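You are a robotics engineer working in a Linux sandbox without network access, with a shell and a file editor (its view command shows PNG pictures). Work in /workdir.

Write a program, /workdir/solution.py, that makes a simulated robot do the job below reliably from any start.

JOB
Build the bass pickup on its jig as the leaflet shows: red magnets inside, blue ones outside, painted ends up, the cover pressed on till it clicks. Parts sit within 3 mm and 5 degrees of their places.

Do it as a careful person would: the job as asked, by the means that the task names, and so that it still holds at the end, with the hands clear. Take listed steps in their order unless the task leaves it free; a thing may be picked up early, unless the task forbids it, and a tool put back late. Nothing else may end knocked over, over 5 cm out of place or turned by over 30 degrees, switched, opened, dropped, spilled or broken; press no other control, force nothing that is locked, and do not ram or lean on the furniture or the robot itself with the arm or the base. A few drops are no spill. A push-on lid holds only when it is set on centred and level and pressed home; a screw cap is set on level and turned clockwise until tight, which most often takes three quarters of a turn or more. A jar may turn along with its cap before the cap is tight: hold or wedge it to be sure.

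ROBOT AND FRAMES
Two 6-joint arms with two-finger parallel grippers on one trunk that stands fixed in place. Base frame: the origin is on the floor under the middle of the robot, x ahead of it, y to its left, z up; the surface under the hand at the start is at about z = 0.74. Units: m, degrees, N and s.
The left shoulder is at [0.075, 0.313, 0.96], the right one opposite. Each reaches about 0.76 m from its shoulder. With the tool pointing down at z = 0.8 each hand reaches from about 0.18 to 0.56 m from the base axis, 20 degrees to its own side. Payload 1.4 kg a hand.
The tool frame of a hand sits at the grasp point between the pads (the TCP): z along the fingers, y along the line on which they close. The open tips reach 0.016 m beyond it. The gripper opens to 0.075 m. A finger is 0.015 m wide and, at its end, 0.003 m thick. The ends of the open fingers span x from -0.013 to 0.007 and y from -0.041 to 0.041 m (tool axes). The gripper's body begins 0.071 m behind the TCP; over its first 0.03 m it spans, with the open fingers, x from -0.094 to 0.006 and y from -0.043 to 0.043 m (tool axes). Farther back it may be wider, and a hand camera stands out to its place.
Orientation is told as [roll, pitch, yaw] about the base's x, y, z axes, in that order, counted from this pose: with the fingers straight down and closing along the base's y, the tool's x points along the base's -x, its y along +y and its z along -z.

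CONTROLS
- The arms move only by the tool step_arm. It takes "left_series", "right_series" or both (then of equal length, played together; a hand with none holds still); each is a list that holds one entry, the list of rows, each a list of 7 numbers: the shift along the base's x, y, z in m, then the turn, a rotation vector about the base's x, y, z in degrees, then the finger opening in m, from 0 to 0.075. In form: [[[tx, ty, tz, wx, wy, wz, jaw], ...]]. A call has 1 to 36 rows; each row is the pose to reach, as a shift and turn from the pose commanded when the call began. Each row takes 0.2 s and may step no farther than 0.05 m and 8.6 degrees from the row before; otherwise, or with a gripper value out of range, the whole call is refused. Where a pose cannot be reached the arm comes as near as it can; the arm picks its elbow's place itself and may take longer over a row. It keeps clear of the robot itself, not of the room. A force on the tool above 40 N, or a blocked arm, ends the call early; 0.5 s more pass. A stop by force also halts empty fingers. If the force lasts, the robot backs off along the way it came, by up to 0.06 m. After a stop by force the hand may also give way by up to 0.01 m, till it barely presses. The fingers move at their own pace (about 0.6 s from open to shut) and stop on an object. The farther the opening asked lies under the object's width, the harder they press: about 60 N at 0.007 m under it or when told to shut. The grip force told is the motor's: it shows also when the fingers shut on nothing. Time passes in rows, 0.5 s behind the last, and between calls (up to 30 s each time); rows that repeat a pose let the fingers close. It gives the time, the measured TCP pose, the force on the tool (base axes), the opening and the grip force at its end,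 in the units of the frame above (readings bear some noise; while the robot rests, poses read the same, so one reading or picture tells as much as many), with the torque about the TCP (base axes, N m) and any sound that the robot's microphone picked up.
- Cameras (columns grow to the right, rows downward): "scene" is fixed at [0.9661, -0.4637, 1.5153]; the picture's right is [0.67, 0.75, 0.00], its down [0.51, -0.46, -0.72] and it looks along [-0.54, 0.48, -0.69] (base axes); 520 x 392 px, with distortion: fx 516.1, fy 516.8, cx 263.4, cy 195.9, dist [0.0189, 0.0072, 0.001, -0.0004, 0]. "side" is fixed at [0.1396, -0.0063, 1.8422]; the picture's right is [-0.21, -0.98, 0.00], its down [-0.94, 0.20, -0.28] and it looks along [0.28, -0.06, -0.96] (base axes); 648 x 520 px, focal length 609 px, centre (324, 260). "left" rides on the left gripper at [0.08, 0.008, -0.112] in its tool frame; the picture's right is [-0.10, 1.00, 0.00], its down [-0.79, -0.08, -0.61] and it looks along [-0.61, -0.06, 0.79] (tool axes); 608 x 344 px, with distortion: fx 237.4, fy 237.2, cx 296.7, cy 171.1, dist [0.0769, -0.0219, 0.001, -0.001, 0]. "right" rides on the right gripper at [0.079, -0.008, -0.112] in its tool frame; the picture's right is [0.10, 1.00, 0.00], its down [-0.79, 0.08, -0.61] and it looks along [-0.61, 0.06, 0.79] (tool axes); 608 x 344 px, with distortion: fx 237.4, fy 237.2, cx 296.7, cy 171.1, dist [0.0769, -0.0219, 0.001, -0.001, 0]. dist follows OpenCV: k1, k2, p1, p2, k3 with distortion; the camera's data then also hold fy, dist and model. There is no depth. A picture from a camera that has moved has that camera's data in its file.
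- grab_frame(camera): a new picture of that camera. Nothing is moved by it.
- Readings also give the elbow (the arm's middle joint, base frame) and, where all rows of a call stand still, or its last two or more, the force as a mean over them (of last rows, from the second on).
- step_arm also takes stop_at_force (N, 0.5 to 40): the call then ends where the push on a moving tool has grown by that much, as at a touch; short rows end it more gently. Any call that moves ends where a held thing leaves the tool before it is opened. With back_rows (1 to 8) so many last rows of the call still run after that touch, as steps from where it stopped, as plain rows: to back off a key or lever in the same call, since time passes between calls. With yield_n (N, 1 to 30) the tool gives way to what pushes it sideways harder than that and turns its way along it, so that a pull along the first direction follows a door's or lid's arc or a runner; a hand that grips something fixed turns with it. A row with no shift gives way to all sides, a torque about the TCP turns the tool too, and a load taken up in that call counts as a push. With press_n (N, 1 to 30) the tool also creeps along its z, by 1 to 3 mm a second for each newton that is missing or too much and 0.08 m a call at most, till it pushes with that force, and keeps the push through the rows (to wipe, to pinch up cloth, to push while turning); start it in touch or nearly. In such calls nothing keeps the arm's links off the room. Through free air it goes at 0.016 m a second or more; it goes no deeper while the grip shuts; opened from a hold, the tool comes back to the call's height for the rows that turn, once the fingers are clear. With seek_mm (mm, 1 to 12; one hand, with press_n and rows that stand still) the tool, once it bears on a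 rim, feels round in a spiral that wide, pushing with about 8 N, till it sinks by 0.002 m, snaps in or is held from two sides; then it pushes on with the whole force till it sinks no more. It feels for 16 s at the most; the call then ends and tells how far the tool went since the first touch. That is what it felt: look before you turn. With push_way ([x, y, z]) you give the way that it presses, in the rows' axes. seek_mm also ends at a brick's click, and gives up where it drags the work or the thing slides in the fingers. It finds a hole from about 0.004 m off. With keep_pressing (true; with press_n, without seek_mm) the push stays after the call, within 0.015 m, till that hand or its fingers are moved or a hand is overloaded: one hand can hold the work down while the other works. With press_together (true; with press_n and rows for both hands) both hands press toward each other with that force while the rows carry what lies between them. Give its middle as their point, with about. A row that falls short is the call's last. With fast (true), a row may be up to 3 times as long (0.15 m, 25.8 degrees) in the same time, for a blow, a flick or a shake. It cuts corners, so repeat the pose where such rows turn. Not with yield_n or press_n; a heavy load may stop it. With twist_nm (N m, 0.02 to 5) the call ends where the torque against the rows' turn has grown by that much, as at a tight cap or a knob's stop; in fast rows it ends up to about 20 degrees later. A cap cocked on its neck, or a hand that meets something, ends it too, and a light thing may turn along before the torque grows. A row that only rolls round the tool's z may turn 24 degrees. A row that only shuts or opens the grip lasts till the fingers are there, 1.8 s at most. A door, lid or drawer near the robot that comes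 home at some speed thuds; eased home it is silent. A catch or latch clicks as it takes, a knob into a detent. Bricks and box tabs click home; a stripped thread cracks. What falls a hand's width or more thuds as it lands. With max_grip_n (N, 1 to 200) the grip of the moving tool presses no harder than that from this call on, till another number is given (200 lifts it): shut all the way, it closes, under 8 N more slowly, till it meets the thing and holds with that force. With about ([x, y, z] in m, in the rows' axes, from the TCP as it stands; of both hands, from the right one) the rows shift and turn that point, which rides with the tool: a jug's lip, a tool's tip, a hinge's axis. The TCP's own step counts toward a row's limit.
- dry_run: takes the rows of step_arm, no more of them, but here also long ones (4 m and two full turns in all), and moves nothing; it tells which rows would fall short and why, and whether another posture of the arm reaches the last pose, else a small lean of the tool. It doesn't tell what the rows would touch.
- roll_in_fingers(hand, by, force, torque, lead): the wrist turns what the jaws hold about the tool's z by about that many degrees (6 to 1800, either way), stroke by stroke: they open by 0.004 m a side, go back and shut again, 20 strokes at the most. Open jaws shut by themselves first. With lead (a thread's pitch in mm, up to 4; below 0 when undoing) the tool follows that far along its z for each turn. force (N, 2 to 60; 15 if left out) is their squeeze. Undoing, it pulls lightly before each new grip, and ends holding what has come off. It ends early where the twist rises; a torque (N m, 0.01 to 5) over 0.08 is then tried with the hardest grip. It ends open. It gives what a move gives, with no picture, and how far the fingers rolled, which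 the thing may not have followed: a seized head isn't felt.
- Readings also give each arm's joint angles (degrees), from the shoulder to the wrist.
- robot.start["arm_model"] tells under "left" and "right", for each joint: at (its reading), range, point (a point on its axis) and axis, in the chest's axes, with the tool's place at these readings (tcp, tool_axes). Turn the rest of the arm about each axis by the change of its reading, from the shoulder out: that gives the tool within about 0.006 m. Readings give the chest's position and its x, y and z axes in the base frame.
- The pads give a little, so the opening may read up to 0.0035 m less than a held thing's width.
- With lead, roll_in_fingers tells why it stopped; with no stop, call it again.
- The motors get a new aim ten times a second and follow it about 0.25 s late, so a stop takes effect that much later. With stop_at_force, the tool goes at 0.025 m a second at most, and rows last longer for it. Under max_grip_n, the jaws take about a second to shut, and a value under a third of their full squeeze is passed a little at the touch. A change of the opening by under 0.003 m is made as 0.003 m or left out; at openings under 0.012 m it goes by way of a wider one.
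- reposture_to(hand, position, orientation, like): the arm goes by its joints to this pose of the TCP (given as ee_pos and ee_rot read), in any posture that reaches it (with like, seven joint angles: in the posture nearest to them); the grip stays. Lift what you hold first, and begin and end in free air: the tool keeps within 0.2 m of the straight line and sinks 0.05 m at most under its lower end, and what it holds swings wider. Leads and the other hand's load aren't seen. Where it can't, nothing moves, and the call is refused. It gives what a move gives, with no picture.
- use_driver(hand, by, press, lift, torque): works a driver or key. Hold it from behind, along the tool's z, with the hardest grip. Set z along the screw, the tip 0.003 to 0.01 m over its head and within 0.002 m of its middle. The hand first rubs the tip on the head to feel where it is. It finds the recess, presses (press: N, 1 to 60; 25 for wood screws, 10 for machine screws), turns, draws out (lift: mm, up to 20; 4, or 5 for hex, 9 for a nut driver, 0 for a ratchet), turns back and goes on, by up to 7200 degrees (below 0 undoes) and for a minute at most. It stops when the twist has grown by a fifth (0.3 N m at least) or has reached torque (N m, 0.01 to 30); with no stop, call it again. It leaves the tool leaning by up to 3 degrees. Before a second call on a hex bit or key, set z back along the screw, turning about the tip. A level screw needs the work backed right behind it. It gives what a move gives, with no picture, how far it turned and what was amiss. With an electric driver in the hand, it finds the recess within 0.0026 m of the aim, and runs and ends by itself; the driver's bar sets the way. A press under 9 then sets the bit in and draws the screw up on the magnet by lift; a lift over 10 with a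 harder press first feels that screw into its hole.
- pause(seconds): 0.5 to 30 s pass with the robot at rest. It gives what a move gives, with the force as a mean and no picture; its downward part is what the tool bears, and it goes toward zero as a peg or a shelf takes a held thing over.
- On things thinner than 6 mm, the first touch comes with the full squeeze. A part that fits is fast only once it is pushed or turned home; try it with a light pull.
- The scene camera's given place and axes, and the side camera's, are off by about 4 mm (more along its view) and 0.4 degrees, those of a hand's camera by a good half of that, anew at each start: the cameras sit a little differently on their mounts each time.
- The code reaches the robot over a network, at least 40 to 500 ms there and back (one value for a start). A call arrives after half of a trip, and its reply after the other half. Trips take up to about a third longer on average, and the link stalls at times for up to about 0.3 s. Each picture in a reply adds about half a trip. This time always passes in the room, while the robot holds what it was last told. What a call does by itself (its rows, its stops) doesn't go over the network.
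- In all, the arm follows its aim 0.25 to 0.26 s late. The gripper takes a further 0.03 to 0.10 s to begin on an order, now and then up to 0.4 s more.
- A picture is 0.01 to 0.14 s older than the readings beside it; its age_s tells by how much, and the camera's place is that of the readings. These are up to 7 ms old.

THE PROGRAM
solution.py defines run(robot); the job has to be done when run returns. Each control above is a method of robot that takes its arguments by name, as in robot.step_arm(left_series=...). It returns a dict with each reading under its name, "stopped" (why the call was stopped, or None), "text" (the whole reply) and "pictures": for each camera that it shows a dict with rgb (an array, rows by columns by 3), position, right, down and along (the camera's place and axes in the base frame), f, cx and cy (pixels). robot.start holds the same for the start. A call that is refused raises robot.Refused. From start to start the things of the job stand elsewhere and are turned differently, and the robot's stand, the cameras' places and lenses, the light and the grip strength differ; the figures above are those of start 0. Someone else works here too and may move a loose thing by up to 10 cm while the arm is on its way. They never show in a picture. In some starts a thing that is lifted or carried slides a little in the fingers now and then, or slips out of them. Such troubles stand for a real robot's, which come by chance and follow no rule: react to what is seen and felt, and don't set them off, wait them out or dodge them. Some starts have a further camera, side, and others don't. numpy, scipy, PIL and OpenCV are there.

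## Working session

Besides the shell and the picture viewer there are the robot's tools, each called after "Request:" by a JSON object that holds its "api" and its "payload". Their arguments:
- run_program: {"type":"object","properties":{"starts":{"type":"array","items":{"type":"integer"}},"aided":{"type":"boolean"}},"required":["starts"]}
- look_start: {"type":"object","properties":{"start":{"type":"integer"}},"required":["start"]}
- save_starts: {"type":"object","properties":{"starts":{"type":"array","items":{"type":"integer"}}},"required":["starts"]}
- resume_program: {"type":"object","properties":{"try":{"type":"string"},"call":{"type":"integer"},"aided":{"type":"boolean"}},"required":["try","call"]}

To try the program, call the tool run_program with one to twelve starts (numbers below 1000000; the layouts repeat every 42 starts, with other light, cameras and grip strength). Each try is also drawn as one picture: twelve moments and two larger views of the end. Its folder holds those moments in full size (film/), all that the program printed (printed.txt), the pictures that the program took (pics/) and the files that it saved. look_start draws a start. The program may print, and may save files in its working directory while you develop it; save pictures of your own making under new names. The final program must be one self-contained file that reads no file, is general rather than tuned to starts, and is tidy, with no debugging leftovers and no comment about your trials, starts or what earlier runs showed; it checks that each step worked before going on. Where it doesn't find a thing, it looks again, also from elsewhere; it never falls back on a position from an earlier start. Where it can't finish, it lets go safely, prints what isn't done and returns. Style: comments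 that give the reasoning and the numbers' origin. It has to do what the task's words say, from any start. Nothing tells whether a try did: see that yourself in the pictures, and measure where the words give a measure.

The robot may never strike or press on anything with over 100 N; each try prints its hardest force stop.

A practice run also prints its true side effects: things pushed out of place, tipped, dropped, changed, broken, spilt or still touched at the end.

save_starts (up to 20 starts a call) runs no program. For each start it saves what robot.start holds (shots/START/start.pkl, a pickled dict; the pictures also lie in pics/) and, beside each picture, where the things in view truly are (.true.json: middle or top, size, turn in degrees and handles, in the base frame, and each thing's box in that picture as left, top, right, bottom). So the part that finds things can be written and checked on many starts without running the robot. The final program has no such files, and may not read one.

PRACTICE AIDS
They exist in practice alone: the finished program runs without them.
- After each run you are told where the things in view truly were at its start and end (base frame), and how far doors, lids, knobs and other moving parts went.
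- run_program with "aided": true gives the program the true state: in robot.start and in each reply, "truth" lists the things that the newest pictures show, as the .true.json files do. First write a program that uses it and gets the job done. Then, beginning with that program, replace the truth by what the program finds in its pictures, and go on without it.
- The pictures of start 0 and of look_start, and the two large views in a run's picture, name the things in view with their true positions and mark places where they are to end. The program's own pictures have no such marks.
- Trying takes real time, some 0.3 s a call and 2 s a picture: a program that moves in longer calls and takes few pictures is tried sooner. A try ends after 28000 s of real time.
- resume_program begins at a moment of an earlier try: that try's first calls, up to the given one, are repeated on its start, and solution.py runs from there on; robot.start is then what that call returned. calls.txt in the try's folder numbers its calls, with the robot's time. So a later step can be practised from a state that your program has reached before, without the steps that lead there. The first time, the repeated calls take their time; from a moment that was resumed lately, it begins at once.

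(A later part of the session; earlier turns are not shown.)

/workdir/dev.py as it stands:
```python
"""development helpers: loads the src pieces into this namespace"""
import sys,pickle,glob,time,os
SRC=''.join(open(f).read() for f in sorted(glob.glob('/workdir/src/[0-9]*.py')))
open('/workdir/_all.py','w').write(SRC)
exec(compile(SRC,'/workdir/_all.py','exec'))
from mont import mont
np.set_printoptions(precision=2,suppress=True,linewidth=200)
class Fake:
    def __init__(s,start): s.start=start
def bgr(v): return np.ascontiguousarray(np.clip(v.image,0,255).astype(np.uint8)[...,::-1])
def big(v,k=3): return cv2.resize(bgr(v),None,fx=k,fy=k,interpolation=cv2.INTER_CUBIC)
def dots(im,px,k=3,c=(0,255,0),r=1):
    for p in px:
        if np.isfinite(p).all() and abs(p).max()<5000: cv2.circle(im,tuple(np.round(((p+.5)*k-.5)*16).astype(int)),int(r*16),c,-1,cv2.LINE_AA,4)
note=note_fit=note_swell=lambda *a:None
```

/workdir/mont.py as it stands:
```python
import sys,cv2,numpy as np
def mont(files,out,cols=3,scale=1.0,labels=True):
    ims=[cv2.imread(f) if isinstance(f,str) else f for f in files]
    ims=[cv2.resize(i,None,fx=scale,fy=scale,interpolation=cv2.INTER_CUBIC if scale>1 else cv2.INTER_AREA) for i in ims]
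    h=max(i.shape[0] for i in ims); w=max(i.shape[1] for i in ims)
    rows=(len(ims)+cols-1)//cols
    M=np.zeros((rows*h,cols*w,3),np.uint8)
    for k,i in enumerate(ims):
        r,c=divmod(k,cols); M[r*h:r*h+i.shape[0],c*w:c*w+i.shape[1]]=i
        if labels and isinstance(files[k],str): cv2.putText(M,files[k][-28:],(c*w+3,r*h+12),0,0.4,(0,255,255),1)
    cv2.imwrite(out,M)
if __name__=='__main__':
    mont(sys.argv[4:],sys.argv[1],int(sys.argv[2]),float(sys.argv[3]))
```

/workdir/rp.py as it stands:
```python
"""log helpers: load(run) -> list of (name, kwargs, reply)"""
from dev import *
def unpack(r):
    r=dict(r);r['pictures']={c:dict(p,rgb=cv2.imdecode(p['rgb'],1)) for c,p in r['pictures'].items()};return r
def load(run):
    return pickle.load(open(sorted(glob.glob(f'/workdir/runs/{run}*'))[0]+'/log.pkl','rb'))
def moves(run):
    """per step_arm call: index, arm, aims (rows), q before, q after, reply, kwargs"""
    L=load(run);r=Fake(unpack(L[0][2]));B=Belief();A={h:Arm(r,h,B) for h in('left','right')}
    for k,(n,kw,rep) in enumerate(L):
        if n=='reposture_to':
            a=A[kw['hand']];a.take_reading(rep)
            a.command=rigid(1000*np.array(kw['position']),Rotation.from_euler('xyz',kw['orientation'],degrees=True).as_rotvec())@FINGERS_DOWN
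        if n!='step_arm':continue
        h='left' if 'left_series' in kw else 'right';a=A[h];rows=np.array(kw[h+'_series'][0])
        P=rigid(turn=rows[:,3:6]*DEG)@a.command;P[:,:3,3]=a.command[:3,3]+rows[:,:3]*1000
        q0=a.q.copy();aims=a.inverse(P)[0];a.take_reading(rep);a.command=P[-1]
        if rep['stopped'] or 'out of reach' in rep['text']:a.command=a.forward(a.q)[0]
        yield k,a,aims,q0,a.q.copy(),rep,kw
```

```bash
cd /workdir && cat jt.py; python3 jt.py 026_start20 14 34; for s in 9 14 36; do grep -E "pushed|press|snap" runs/026_start$s/notes.txt | cut -c1-160 | sed -E 's/np.float64//g'; done
```

```text
"""jt.py run from to: per move the last aim, the joints reached, force"""
from rp import *
for k,a,aims,q0,q,rep,kw in moves(sys.argv[1]):
    if int(sys.argv[2])<=k<=int(sys.argv[3]):print(k,a.name[0],len(aims),'q',(q/DEG).round(1),'aim-q',((aims[-1]-q)/DEG).round(1),'moved',((q-q0)/DEG).round(1),'F',np.round(rep[a.name+'_wrist_force']).astype(int),'z',round(rep[a.name+'_ee_pos'][2]*1000))
14 r 9 q [ 2.6 40.2 70.6 68.5 90.8  0.3] aim-q [-0.2 -1.5  0.5 -0.1  0.6 -0.5] moved [-14.3  -5.9   9.8  -4.4   0.4 -14.6] F [3 1 1] z 890
16 r 15 q [-22.2  -1.9 115.   65.9  90.5 -24.8] aim-q [-0.2 -0.7  0.8 -0.7 -0.5 -0.5] moved [-24.8 -42.1  44.4  -2.6  -0.3 -25.1] F [2 1 1] z 942
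17 l 16 q [ -4.8  20.8 128.8  -7.9  96.9  13.7] aim-q [ 0.2  1.2  0.9 -1.7  0.7  0.6] moved [ 17.3  19.7  17.6 -78.2   5.8  32.9] F [0 0 2] z 810
19 l 10 q [ -4.2  30.  131.8 -20.5  97.5  14.3] aim-q [ 0.3  1.   0.7 -1.3  0.6  0.3] moved [  0.6   9.2   3.  -12.6   0.6   0.6] F [0 0 1] z 760
21 l 6 q [ -4.3  32.8 131.5 -23.1  97.6  14.2] aim-q [ 0.1  1.6 -0.8 -2.4  0.6 -0.4] moved [-0.1  2.8 -0.3 -2.6  0.1 -0.1] F [-4 -1  4] z 748
23 l 4 q [ -4.2  32.9 131.6 -23.6  97.7  14.2] aim-q [-0.1 -0.1 -0.   0.5 -0.1 -0. ] moved [ 0.1  0.1  0.1 -0.5  0.1  0. ] F [1 0 0] z 748
24 l 8 q [ -4.3  26.5 131.1 -17.7  97.7  14.1] aim-q [ 0.1 -1.9 -1.7 -0.3  0.2  0.1] moved [-0.1 -6.4 -0.5  5.9  0.  -0.1] F [-1  0 -5] z 781
26 l 22 q [ 15.3  68.   35.5  63.1  62.3 -55.7] aim-q [ 0.2  0.1  0.   0.5 -2.4 -1.8] moved [ 19.6  41.5 -95.6  80.8 -35.4 -69.8] F [-4  1 -1] z 822
27 l 6 q [ 17.6  73.1  31.7  66.7  57.6 -65.4] aim-q [ 0.1  0.5 -0.1 -1.4 -2.  -0.2] moved [ 2.3  5.1 -3.8  3.6 -4.7 -9.7] F [-2  0 -1] z 797
29 l 12 q [ 17.1  80.7  21.3  71.4  55.7 -65.7] aim-q [ 0.   2.5  3.9 -1.  -0.1  0.4] moved [ -0.5   7.6 -10.4   4.7  -1.9  -0.3] F [1 1 8] z 776
31 l 6 q [ 17.1  79.9  17.2  76.   55.6 -65.6] aim-q [-0.  -0.1 -1.8 -0.3 -1.1  0.5] moved [ 0.  -0.8 -4.1  4.6 -0.1  0.1] F [ 0  0 -1] z 801
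32 l 4 q [ 17.1  81.3  19.6  75.5  55.8 -65.7] aim-q [ 0.  -1.5 -2.2  0.4 -0.2  0.1] moved [ 0.   1.4  2.4 -0.5  0.2 -0.1] F [ 2 -1 -4] z 778
33 l 8 q [ 17.1  78.2  17.7  80.4  55.7 -65.5] aim-q [ 0.  -1.5 -2.9  1.1 -1.1 -0.4] moved [ 0.  -3.1 -1.9  4.9 -0.1  0.2] F [ 1  0 -4] z 814
34 l 4 q [ 17.1  80.4  17.9  80.7  55.9 -65.5] aim-q [ 0.  -2.2 -0.1 -0.4 -0.2  0. ] moved [0.  2.2 0.2 0.3 0.2 0. ] F [ 1  0 -3] z 794
[288] press right 16.00 1.48
[296] pushed 4 [-2.9, -0.2, 6.5] ((0.0), (36.98501889318253)) [ 1.16  0.57 20.68]
[297] pushed 10 [0.2, 0.3, 12.1] ((0.0), (70.1973663092139)) [ 1.26 -0.61 18.62]
[298] pushed 15 [-2.1, -1.6, 16.8] ((0.0), (96.9150071154437)) [ 2.55 -1.62 16.76]
[299] !! None | ['heard: snap']
[299] pushed 20 [-1.5, -1.4, 22.8] ((0.0), (122.5022950129479)) [ 3.28 -2.79 14.00]
[304] pressed 0.48 1.30 0.01
[303] press right 12.00 0.49
[311] pushed 4 [-0.5, -0.5, 6.1] ((0.0), (33.537632973950075)) [-1.38  1.40 20.60]
[312] !! None | ['heard: snap']
[312] pushed 10 [0.7, -0.2, 11.4] ((0.0), (62.85158228392478)) [-3.00  1.78 17.92]
[317] pressed 0.70 1.75 0.03
[295] press left -24.00 3.92
[322] pushed 4 [1.2, -0.4, 5.5] ((0.0), (31.416634281683006)) [-1.45 -0.65 21.88]
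[323] pushed 10 [-0.2, 0.5, 9.0] ((0.0), (63.67174258656121)) [-0.69  0.03 19.12]
[324] pushed 15 [1.1, -0.2, 16.1] ((0.0), (89.69449176504033)) [-0.49  0.33 17.33]
[325] !! None | ['heard: snap']
[325] pushed 20 [-1.1, 0.6, 21.8] ((0.0), (115.35033042275666)) [ 0.16  1.35 14.60]
[330] pressed 1.62 0.31 0.02
```

```bash
cd /workdir && python3 jt.py 026_start3 88 108;echo; python3 jt.py 026_start3 158 188
```

```text
89 r 24 q [ -4.   27.7 119.1  -7.5  90.2  26.1] aim-q [-0.1  0.9  0.8 -1.6  2.2 -0.7] moved [-24.5 -42.6  72.5 -53.2  29.2 -88.5] F [0 0 1] z 814
91 r 7 q [ -2.8  33.7 119.7 -14.3  92.4  27.1] aim-q [ 0.5  1.1  0.8 -1.7  2.   0.5] moved [ 1.2  6.   0.6 -6.8  2.2  1. ] F [0 0 0] z 780
93 r 6 q [ -1.4  36.6 118.7 -19.3  93.   28. ] aim-q [ 0.6  1.8 -0.7 -0.5  2.3  0.4] moved [ 1.4  2.9 -1.  -5.   0.6  0.9] F [-4  0  3] z 774
95 r 7 q [ -2.2  32.7 119.9 -14.5  93.   27. ] aim-q [-0.1 -1.3  0.5  0.7  1.7 -0.7] moved [-0.8 -3.9  1.2  4.8  0.  -1. ] F [ 3  1 -2] z 787
97 r 10 q [  1.7  38.5 112.4 -11.4 102.5  38. ] aim-q [ 0.4  2.2 -1.1  1.8  2.3  0.3] moved [ 3.9  5.8 -7.5  3.1  9.5 11. ] F [-4  0  4] z 775
99 r 7 q [  1.2  35.1 113.   -6.7 102.4  37.3] aim-q [-0.1 -1.3  0.4  1.4  1.9 -0.8] moved [-0.5 -3.4  0.6  4.7 -0.1 -0.7] F [ 1  1 -1] z 788
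101 r 11 q [  5.1  42.7 101.1   2.8 114.1  51.3] aim-q [ 0.3  2.6 -1.1  2.5  2.2  0.4] moved [  3.9   7.6 -11.9   9.5  11.7  14. ] F [-3  0  5] z 777
103 r 6 q [  4.8  40.  100.7   8.1 114.3  50.8] aim-q [ 0.1 -1.1 -1.6  1.5  1.7 -0.6] moved [-0.3 -2.7 -0.4  5.3  0.2 -0.5] F [ 1  0 -1] z 791
105 r 11 q [  6.   49.   85.4  22.2 118.7  64.5] aim-q [ 0.3  3.7 -2.2  3.5  1.4  1.1] moved [  1.2   9.  -15.3  14.1   4.4  13.7] F [-4  0  6] z 778
107 r 7 q [  6.   48.1  82.8  28.5 117.9  65.2] aim-q [ 0.1 -1.  -2.4  2.1  0.4  0.5] moved [ 0.  -0.9 -2.6  6.3 -0.8  0.7] F [ 0  0 -2] z 791

158 r 21 q [14.3 42.  84.3 29.3 89.8 27.5] aim-q [-0.1 -2.4  2.  -2.   2.5 -2. ] moved [ -3.  -24.7  27.6  -9.   36.2 -87.1] F [4 0 1] z 825
159 r 6 q [14.  38.1 89.3 26.9 96.1 12.8] aim-q [-0.2 -1.9  1.6 -2.   2.1 -1.1] moved [ -0.3  -3.9   5.   -2.4   6.3 -14.7] F [ 3  2 -1] z 831
161 r 9 q [13.8 44.1 91.4 20.3 96.6 12.8] aim-q [-0.3  0.8  1.6 -2.1  2.  -0. ] moved [-0.2  6.   2.1 -6.6  0.5  0. ] F [0 0 1] z 780
163 r 6 q [14.  45.5 91.8 19.1 96.6 12.9] aim-q [ 0.1  1.7  2.7 -5.5  1.9 -0. ] moved [ 0.2  1.4  0.4 -1.2  0.   0.1] F [-3 -2 11] z 768
165 r 7 q [14.1 42.9 92.3 18.6 96.8 12.4] aim-q [ 0.3 -1.9  1.3 -2.   1.7 -0.8] moved [ 0.1 -2.6  0.5 -0.5  0.2 -0.5] F [ 2  1 -1] z 787
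167 r 7 q [14.2 45.2 92.8 17.  96.9 12.5] aim-q [ 0.3  2.2  1.2 -3.9  1.8  0.5] moved [ 0.1  2.3  0.5 -1.6  0.1  0.1] F [-3 -1  6] z 768
169 r 8 q [14.2 43.  90.6 19.4 97.  12.6] aim-q [ 0.4 -2.2  0.1 -0.4  1.7  0.4] moved [ 0.  -2.2 -2.2  2.4  0.1  0.1] F [ 0  0 -1] z 793
171 r 8 q [14.3 46.  91.4 17.1 97.  12.6] aim-q [ 0.3  1.8  2.2 -4.   1.7  0.6] moved [ 0.1  3.   0.8 -2.3  0.   0. ] F [-2 -1  9] z 768
173 r 7 q [14.  42.6 92.4 19.2 97.1 12.7] aim-q [-0.1 -2.   1.7 -0.6  1.6  0.4] moved [-0.3 -3.4  1.   2.1  0.1  0.1] F [ 3  0 -1] z 789
175 r 7 q [14.3 46.9 90.1 15.3 97.1 13. ] aim-q [ 0.1  1.1 -0.  -2.4  1.8  0.1] moved [ 0.3  4.3 -2.3 -3.9  0.   0.3] F [-2 -1  1] z 769
177 r 7 q [14.2 42.5 92.7 18.7 97.2 12.8] aim-q [ 0.1 -2.1  1.8 -0.4  1.6 -1.1] moved [-0.1 -4.4  2.6  3.4  0.1 -0.2] F [3 1 0] z 789
179 r 7 q [14.  45.4 92.8 15.5 97.2 12.3] aim-q [-0.2  1.8  1.6 -3.4  1.6 -0.8] moved [-0.2  2.9  0.1 -3.2  0.  -0.5] F [-2  0  4] z 769
181 r 7 q [14.2 42.3 93.2 17.6 97.3 12.6] aim-q [ 0.1 -2.   1.6 -0.3  1.6  0.4] moved [ 0.2 -3.1  0.4  2.1  0.1  0.3] F [3 0 0] z 789
183 r 7 q [13.9 46.5 91.2 13.9 97.3 12.6] aim-q [-0.1  1.  -0.3 -2.   1.6  0.3] moved [-0.3  4.2 -2.  -3.7  0.   0. ] F [-3 -2  0] z 769
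185 r 7 q [14.1 42.  94.  16.2 97.2 12.6] aim-q [ 0.2 -1.9  1.1  0.3  1.7  0.4] moved [ 0.2 -4.5  2.8  2.3 -0.1  0. ] F [2 1 0] z 790
187 r 7 q [13.9 45.9 92.1 13.4 97.3 12.7] aim-q [-0.2  0.9 -0.1 -2.3  1.5  0.2] moved [-0.2  3.9 -1.9 -2.8  0.1  0.1] F [-2 -1  0] z 770
```

```bash
cd /workdir && cat rp.py; python3 jt.py 026_start3 1 90 | cut -c1-140; grep '!!' runs/026_start3/notes.txt | cut -c1-400
```

```text
"""log helpers: load(run) -> list of (name, kwargs, reply)"""
from dev import *
def unpack(r):
    r=dict(r);r['pictures']={c:dict(p,rgb=cv2.imdecode(p['rgb'],1)) for c,p in r['pictures'].items()};return r
def load(run):
    return pickle.load(open(sorted(glob.glob(f'/workdir/runs/{run}*'))[0]+'/log.pkl','rb'))
def moves(run):
    """per step_arm call: index, arm, aims (rows), q before, q after, reply, kwargs"""
    L=load(run);r=Fake(unpack(L[0][2]));B=Belief();A={h:Arm(r,h,B) for h in('left','right')}
    for k,(n,kw,rep) in enumerate(L):
        if n=='reposture_to':
            a=A[kw['hand']];a.take_reading(rep)
            a.command=rigid(1000*np.array(kw['position']),Rotation.from_euler('xyz',kw['orientation'],degrees=True).as_rotvec())@FINGERS_DOWN
        if n!='step_arm':continue
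        h='left' if 'left_series' in kw else 'right';a=A[h];rows=np.array(kw[h+'_series'][0])
        P=rigid(turn=rows[:,3:6]*DEG)@a.command;P[:,:3,3]=a.command[:3,3]+rows[:,:3]*1000
        q0=a.q.copy();aims=a.inverse(P)[0];a.take_reading(rep);a.command=P[-1]
        if rep['stopped'] or 'out of reach' in rep['text']:a.command=a.forward(a.q)[0]
        yield k,a,aims,q0,a.q.copy(),rep,kw
2 l 25 q [28.  41.7 68.8 69.3 89.2 28. ] aim-q [ 0.5  1.4 -1.5  0.1  0.1  0.7] moved [ 64.2  36.5 -26.  -10.8  -1.2  63.7] F [-3  1 -1] z 88
4 l 10 q [11.4 39.7 72.1 66.1 90.  11.1] aim-q [-0.3 -1.7  0.9 -0.7  0.6 -0.3] moved [-16.6  -2.    3.3  -3.2   0.8 -16.9] F [2 0 0] z 886
6 l 10 q [-3.5 38.1 74.5 65.1 90.4 -4. ] aim-q [-0.4 -1.6  1.1 -0.9  0.5 -0.7] moved [-14.9  -1.6   2.4  -1.    0.4 -15.1] F [4 0 0] z 887
8 l 14 q [-22.5  -3.1 117.4  62.6  90.8 -23.7] aim-q [-0.2 -0.9  0.7 -0.5  0.4 -0.4] moved [-19.  -41.2  42.9  -2.5   0.4 -19.7] F [2 0 1] z
10 r 24 q [25.8 54.2 46.4 79.6 89.4 25.7] aim-q [ 0.2  1.6 -1.7 -0.3 -0.1  0.4] moved [ 55.7  48.8 -47.2  -1.7  -1.3  55. ] F [-4 -2 -2] z 8
12 r 10 q [10.8 41.8 68.5 69.5 90.5 11.2] aim-q [-0.3 -1.2  0.2 -0.4  0.6 -0.8] moved [-15.  -12.4  22.1 -10.1   1.1 -14.5] F [ 3  1 -1] z 8
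14 r 10 q [-4.4 39.8 72.5 67.1 89.8 -4.8] aim-q [-0.3 -1.4  0.5 -0.9 -0.8 -0.7] moved [-15.2  -2.    4.   -2.4  -0.7 -16. ] F [2 1 0] z 885
16 r 14 q [-22.6  -1.4 114.7  66.1  90.4 -22.5] aim-q [-0.2 -1.   1.  -1.   0.6 -0.4] moved [-18.2 -41.2  42.2  -1.    0.6 -17.7] F [ 2 -1  
17 l 19 q [  8.   31.7 104.4   7.5 111.2  25.9] aim-q [ 0.4  1.4 -1.1 -1.   0.7  0.7] moved [ 30.5  34.8 -13.  -55.1  20.4  49.6] F [-4  1  
19 l 9 q [  8.6  38.3 106.2  -0.8 111.3  26.5] aim-q [ 0.2  1.3  0.8 -1.2 -0.   0.3] moved [ 0.6  6.6  1.8 -8.3  0.1  0.6] F [0 1 1] z 789
21 l 6 q [  8.3  40.9 106.4  -3.9 111.2  26.4] aim-q [-0.2  0.9  1.1 -1.1 -0.7 -0.7] moved [-0.3  2.6  0.2 -3.1 -0.1 -0.1] F [0 0 2] z 773
23 l 6 q [  8.2  38.7 106.1  -1.4 111.5  26.2] aim-q [-0.4 -1.8 -0.9  0.7  0.5 -0.6] moved [-0.1 -2.2 -0.3  2.5  0.3 -0.2] F [ 0  0 -1] z 78
25 l 6 q [  7.9  40.4 106.4  -3.7 111.   25.8] aim-q [-0.3  1.2  1.  -1.1 -0.5 -0.3] moved [-0.3  1.7  0.3 -2.3 -0.5 -0.4] F [1 0 1] z 776
27 l 4 q [  7.9  40.4 106.4  -3.7 110.9  25.9] aim-q [-0.   0.   0.   0.   0.  -0.1] moved [ 0.   0.   0.   0.  -0.1  0.1] F [-1  0  0] z 77
28 l 8 q [  7.9  36.3 105.    1.5 111.   25.9] aim-q [-0.  -2.4 -1.3 -0.8  0.5  0. ] moved [ 0.  -4.1 -1.4  5.2  0.1  0. ] F [ 1  0 -3] z 80
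30 l 23 q [ 19.7  62.3  39.2  55.2  64.4 -46.6] aim-q [ 0.3  0.9 -1.9  0.6 -2.1 -1.9] moved [ 11.8  26.  -65.8  53.7 -46.6 -72.5] F [-6  2 -
31 l 9 q [ 22.1  71.2  38.7  51.8  53.4 -62.9] aim-q [ 0.2 -1.9  0.5 -0.8 -0.9 -0.6] moved [  2.4   8.9  -0.5  -3.4 -11.  -16.3] F [ 4 -1 -2
33 l 6 q [ 21.7  69.1  44.7  45.3  51.6 -63.1] aim-q [ -0.6  28.2 -62.9  30.9  -2.3  -0.7] moved [-0.4 -2.1  6.  -6.5 -1.8 -0.2] F [ 2 -2 -2
35 l 6 q [ 21.7  68.1  42.6  48.1  51.6 -63.1] aim-q [ -0.1  24.6 -56.9  28.3  -1.4   0. ] moved [ 0.  -1.  -2.1  2.8  0.   0. ] F [ 2 -1 -3
36 l 5 q [ 21.   67.1  43.9  49.3  50.9 -63.7] aim-q [ -0.4  26.4 -59.9  30.1  -1.9  -0.3] moved [-0.7 -1.   1.3  1.2 -0.7 -0.6] F [ 2 -1 -3
38 l 6 q [ 21.1  68.5  45.   45.4  49.8 -63.3] aim-q [ -0.1  31.6 -63.   31.1  -1.1   0.5] moved [ 0.1  1.4  1.1 -3.9 -1.1  0.4] F [-2 -1  1
39 l 4 q [ 21.   68.6  44.8  45.1  49.4 -63.4] aim-q [  0.1  30.4 -62.3  32.3   0.4   0.1] moved [-0.1  0.1 -0.2 -0.3 -0.4 -0.1] F [ 1  0 -1
40 l 4 q [ 21.1  68.5  45.1  44.8  49.3 -63.4] aim-q [ -0.1  30.4 -62.4  32.1   0.1   0. ] moved [ 0.1 -0.1  0.3 -0.3 -0.1  0. ] F [0 1 0] z
41 l 8 q [ 21.2  66.6  42.   49.7  49.3 -63.4] aim-q [ -0.1  24.8 -55.3  28.6   0.    0. ] moved [ 0.1 -1.9 -3.1  4.9  0.   0. ] F [-1  0 -2
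42 l 4 q [ 21.3  66.8  41.4  50.   49.3 -63.4] aim-q [ -0.1  27.4 -55.9  28.6   0.    0. ] moved [ 0.1  0.2 -0.6  0.3  0.   0. ] F [3 0 1] z
44 l 31 q [25.8 54.1 45.6 79.4 90.4 24.1] aim-q [ 0.5 -2.   1.  -0.4  0.5  0.7] moved [  4.5 -12.7   4.1  29.4  41.1  87.5] F [ 5 -2  0] z 8
46 l 10 q [11.  40.9 69.  67.9 90.2  9.2] aim-q [-0.4 -1.6  0.4 -0.4 -0.6 -0.7] moved [-14.8 -13.2  23.4 -11.5  -0.2 -14.9] F [ 4 -2 -1] z 8
48 l 9 q [-3.6 39.6 71.  67.  90.6 -5.1] aim-q [-0.3 -1.6  0.9 -0.4  0.5 -0.6] moved [-14.6  -1.3   2.   -0.9   0.4 -14.3] F [4 0 0] z 891
50 l 14 q [-22.   -2.3 115.5  64.   91.  -23.6] aim-q [-0.1 -0.9  0.7 -0.3  0.4 -0.2] moved [-18.4 -41.9  44.5  -3.    0.4 -18.5] F [ 1 -1  
51 r 22 q [25.5 56.1 43.  81.2 89.2 25.7] aim-q [ 0.4  1.  -0.5  0.3  1.2  0.6] moved [ 48.1  57.5 -71.7  15.1  -1.2  48.2] F [-3 -2  0] z 8
53 r 10 q [10.5 43.7 66.1 71.2 89.6 10.6] aim-q [-0.2 -2.6  1.9 -1.7  1.2 -0.7] moved [-15.  -12.4  23.1 -10.    0.4 -15.1] F [3 1 0] z 885
55 r 9 q [-4.1 41.2 69.8 69.6 89.9 -3.9] aim-q [-0.1 -2.4  1.6 -1.7  1.1 -0.9] moved [-14.6  -2.5   3.7  -1.6   0.3 -14.5] F [ 3  1 -1] z 88
57 r 21 q [ 22.7  50.3  77.9  26.7  69.7 106.6] aim-q [ 0.1  1.6 -0.8  1.7 -0.5 -0.2] moved [ 26.8   9.1   8.1 -42.9 -20.2 110.5] F [ 0 -1  
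59 r 9 q [ 22.4  58.   73.4  23.4  68.9 106.4] aim-q [-0.2  1.7 -2.7  2.2 -0.3 -1.4] moved [-0.3  7.7 -4.5 -3.3 -0.8 -0.2] F [-4 -1  1] z 79
61 r 6 q [ 22.1  60.5  71.2  23.   69.  106. ] aim-q [-0.4  2.  -3.   2.7  1.1 -1.4] moved [-0.3  2.5 -2.2 -0.4  0.1 -0.4] F [-4 -1  1] z 78
63 r 5 q [ 22.3  60.6  72.1  20.9  68.5 106.3] aim-q [-0.1  1.4 -0.8  1.7  0.6 -0.2] moved [ 0.2  0.1  0.9 -2.1 -0.5  0.3] F [ 0 -1  1] z 78
64 r 4 q [ 22.4  60.3  73.   19.3  68.3 106.3] aim-q [-0.1  0.3 -0.9  1.6  0.2  0. ] moved [ 0.1 -0.3  0.9 -1.6 -0.2  0. ] F [1 0 3] z 783
65 r 9 q [ 22.3  56.3  72.9  20.5  68.2 106.7] aim-q [ 0.1 -2.3 -2.5  2.1 -1.  -0.3] moved [-0.1 -4.  -0.1  1.2 -0.1  0.4] F [ 1  1 -4] z 82
67 r 9 q [ 21.   71.6  40.6  54.   63.1 114. ] aim-q [-0.6  3.5 -8.1  5.4 -2.3 -0.5] moved [ -1.3  15.3 -32.3  33.5  -5.1   7.3] F [-5 -1 -2
69 r 7 q [ 20.5  74.3  40.9  52.7  62.5 113.9] aim-q [-0.5  3.6 -7.5  3.8 -1.7 -1.7] moved [-0.5  2.7  0.3 -1.3 -0.6 -0.1] F [-4 -1 -2] z 78
71 r 6 q [ 20.8  70.7  42.8  52.2  62.5 114.6] aim-q [-0.2 -0.5 -4.8  3.4 -1.2 -0.6] moved [ 0.3 -3.6  1.9 -0.5  0.   0.7] F [ 5  2 -3] z 81
72 r 5 q [ 20.5  73.7  38.1  55.9  62.6 113.7] aim-q [-0.5  3.7 -8.1  5.2 -0.3 -1.8] moved [-0.3  3.  -4.7  3.7  0.1 -0.9] F [-6  0 -2] z 80
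74 r 6 q [ 20.5  75.2  38.7  54.1  62.6 113.7] aim-q [-0.5  3.8 -7.   3.7 -0.3 -1.9] moved [ 0.   1.5  0.6 -1.8  0.   0. ] F [-2  0 -1] z 78
76 r 7 q [ 20.7  71.   42.6  52.3  62.5 114.3] aim-q [-0.2  0.2 -6.9  4.8 -1.2 -0.6] moved [ 0.2 -4.2  3.9 -1.8 -0.1  0.6] F [-1 -1 -3] z 81
77 r 5 q [ 20.5  74.9  35.9  57.1  62.5 113.4] aim-q [-0.5  3.2 -7.4  5.  -0.1 -1.6] moved [-0.2  3.9 -6.7  4.8  0.  -0.9] F [-4 -2 -2] z 80
79 r 6 q [ 20.5  76.4  36.3  55.7  62.5 113.2] aim-q [-0.6  2.8 -5.   2.5 -0.3 -1.6] moved [ 0.   1.5  0.4 -1.4  0.  -0.2] F [-2 -1 -2] z 78
81 r 14 q [ 20.6  75.2  40.6  50.8  62.7 113.8] aim-q [-0.1  0.2 -4.8  3.9 -0.3 -0.5] moved [ 0.1 -1.2  4.3 -4.9  0.2  0.6] F [ 2  1 -3] z 7
83 r 7 q [ 20.4  76.7  38.9  51.3  62.1 113.5] aim-q [-0.3  4.  -7.6  5.2 -1.5 -1.7] moved [-0.2  1.5 -1.7  0.5 -0.6 -0.3] F [-4 -1  0] z 77
85 r 4 q [ 20.4  75.7  41.6  48.7  61.1 113.8] aim-q [-0.   1.  -2.6  2.6  1.1 -0.3] moved [ 0.  -1.   2.7 -2.6 -1.   0.3] F [3 0 1] z 776
86 r 8 q [ 20.4  71.   43.   48.7  61.  114.2] aim-q [ 0.   0.1 -4.1  5.4  0.1 -0.4] moved [ 0.  -4.7  1.4  0.  -0.1  0.4] F [4 2 0] z 816
87 r 4 q [ 20.5  70.3  46.6  45.7  61.  114.6] aim-q [-0.1  0.7 -3.6  3.   0.  -0.4] moved [ 0.1 -0.7  3.6 -3.   0.   0.4] F [4 0 0] z 806
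89 r 24 q [ -4.   27.7 119.1  -7.5  90.2  26.1] aim-q [-0.1  0.9  0.8 -1.6  2.2 -0.7] moved [-24.5 -42.6  72.5 -53.2  29.2 -88.5] F [0 0 1] 
[39] !! stopped in row 1 (left hand): the held thing left the tool; the commanded pose is now the measured one | []
[247] !! None | ["right hand out of reach, approached as far as the arm can: row 1 (row 1: the arm can't take that pose from this posture; short by 0.003 m and 1.0 degrees)"]
```

```bash
cd /workdir
grep -h -c '!!' runs/026_start*/notes.txt | tr '\n' ' '; grep '!! stopped' runs/026_start{4,11,22,29,38}/notes.txt | cut -c1-130; python3 jt.py 026_start22 1 800 | awk '$2=="r"' | cut -c1-120 | sed -n '1,4p;30,42p'; cat dev.py
```

```text
0 1 5 0 3 0 2 1 0 1 5 1 runs/026_start4/notes.txt:[34] !! stopped in row 5 (right hand): the held thing left the tool; the commanded pose is now the measu
runs/026_start22/notes.txt:[88] !! stopped in row 7 (left hand): the held thing left the tool; the commanded pose is now the measu
runs/026_start22/notes.txt:[146] !! stopped in row 8 (left hand): the held thing left the tool; the commanded pose is now the meas
10 r 28 q [35.5 68.9 23.  79.8 89.3 35.6] aim-q [ 0.3  0.4 -2.3  0.8 -0.   0.4] moved [ 57.   62.2 -80.    8.9  -1.1  56
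12 r 11 q [21.9 50.8 53.  76.3 88.6 21.1] aim-q [-0.4 -1.7  0.7 -0.6 -0.6 -0.5] moved [-13.6 -18.1  30.   -3.5  -0.7 -14
14 r 9 q [ 8.4 41.2 69.4 69.4 88.8  7.6] aim-q [-0.4 -1.8  1.3 -0.9 -0.2 -0.5] moved [-13.5  -9.6  16.4  -6.9   0.2 -13.
16 r 16 q [-23.3  -2.  115.8  66.   88.2 -23.6] aim-q [-0.3 -0.9  0.8 -0.7 -0.3 -0.5] moved [-31.7 -43.2  46.4  -3.4  -0
309 r 10 q [21.8 51.3 51.9 77.6 88.5 21.2] aim-q [-0.3 -1.5  0.4 -0.3  0.5 -0.6] moved [-12.5 -18.6  31.4  -2.9   0.7 -1
311 r 9 q [ 8.8 42.2 67.5 71.  88.2  7.9] aim-q [-0.5 -1.5  0.8 -0.7 -0.5 -0.4] moved [-13.   -9.1  15.6  -6.6  -0.3 -13
313 r 9 q [  6.   21.3 102.4  57.1  88.6   5.9] aim-q [-0.3 -1.3  0.9 -0.8  0.6 -0.5] moved [ -2.8 -20.9  34.9 -13.9   0
315 r 12 q [30.3 35.1 83.8 63.8 88.2 30.1] aim-q [ 0.4  0.9 -0.9  0.3  0.3  0.4] moved [ 24.3  13.8 -18.6   6.7  -0.4  2
317 r 13 q [46.  70.2 18.6 83.1 88.7 45.6] aim-q [ 0.2  1.2 -0.7  0.3  0.4  0.4] moved [ 15.7  35.1 -65.2  19.3   0.5  1
319 r 31 q [-22.6  -2.1 115.6  66.2  88.  -23.2] aim-q [-0.4 -0.8  0.7 -0.6 -0.3 -0.5] moved [-68.6 -72.3  97.  -16.9  -
475 r 28 q [34.7 70.6 22.8 79.1 88.6 33.9] aim-q [ 0.3 -1.5  0.4 -1.   0.3  0.5] moved [ 57.3  72.7 -92.8  12.9   0.6  5
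477 r 11 q [21.7 51.6 51.6 77.3 88.  21.1] aim-q [-0.3 -1.5  0.2 -0.  -0.4 -0.6] moved [-13.  -19.   28.8  -1.8  -0.6 -1
479 r 9 q [ 8.7 42.5 67.1 71.1 88.4  7.8] aim-q [-0.4 -1.6  0.7 -0.7  0.6 -0.4] moved [-13.   -9.1  15.5  -6.2   0.4 -13
481 r 9 q [  6.1  21.3 102.2  57.   88.7   5.7] aim-q [-0.4 -1.   0.7 -0.7  0.6 -0.5] moved [ -2.6 -21.2  35.1 -14.1   0
483 r 12 q [30.4 34.8 84.1 63.3 88.  29.8] aim-q [ 0.1  1.3 -1.3  0.9 -0.2  0.4] moved [ 24.3  13.5 -18.1   6.3  -0.7  2
485 r 13 q [45.8 71.4 16.4 84.5 88.7 45.4] aim-q [ 0.3 -0.2  2.1 -1.6  0.4  0.4] moved [ 15.4  36.6 -67.7  21.2   0.7  1
487 r 31 q [-22.7  -2.  115.6  66.2  88.  -23.2] aim-q [-0.3 -0.8  0.7 -0.6 -0.3 -0.5] moved [-68.5 -73.4  99.2 -18.3  -
"""development helpers: loads the src pieces into this namespace"""
import sys,pickle,glob,time,os
SRC=''.join(open(f).read() for f in sorted(glob.glob('/workdir/src/[0-9]*.py')))
open('/workdir/_all.py','w').write(SRC)
exec(compile(SRC,'/workdir/_all.py','exec'))
from mont import mont
np.set_printoptions(precision=2,suppress=True,linewidth=200)
class Fake:
    def __init__(s,start): s.start=start
def bgr(v): return np.ascontiguousarray(np.clip(v.image,0,255).astype(np.uint8)[...,::-1])
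def big(v,k=3): return cv2.resize(bgr(v),None,fx=k,fy=k,interpolation=cv2.INTER_CUBIC)
def dots(im,px,k=3,c=(0,255,0),r=1):
    for p in px:
        if np.isfinite(p).all() and abs(p).max()<5000: cv2.circle(im,tuple(np.round(((p+.5)*k-.5)*16).astype(int)),int(r*16),c,-1,cv2.LINE_AA,4)
note=note_fit=note_swell=lambda *a:None
```

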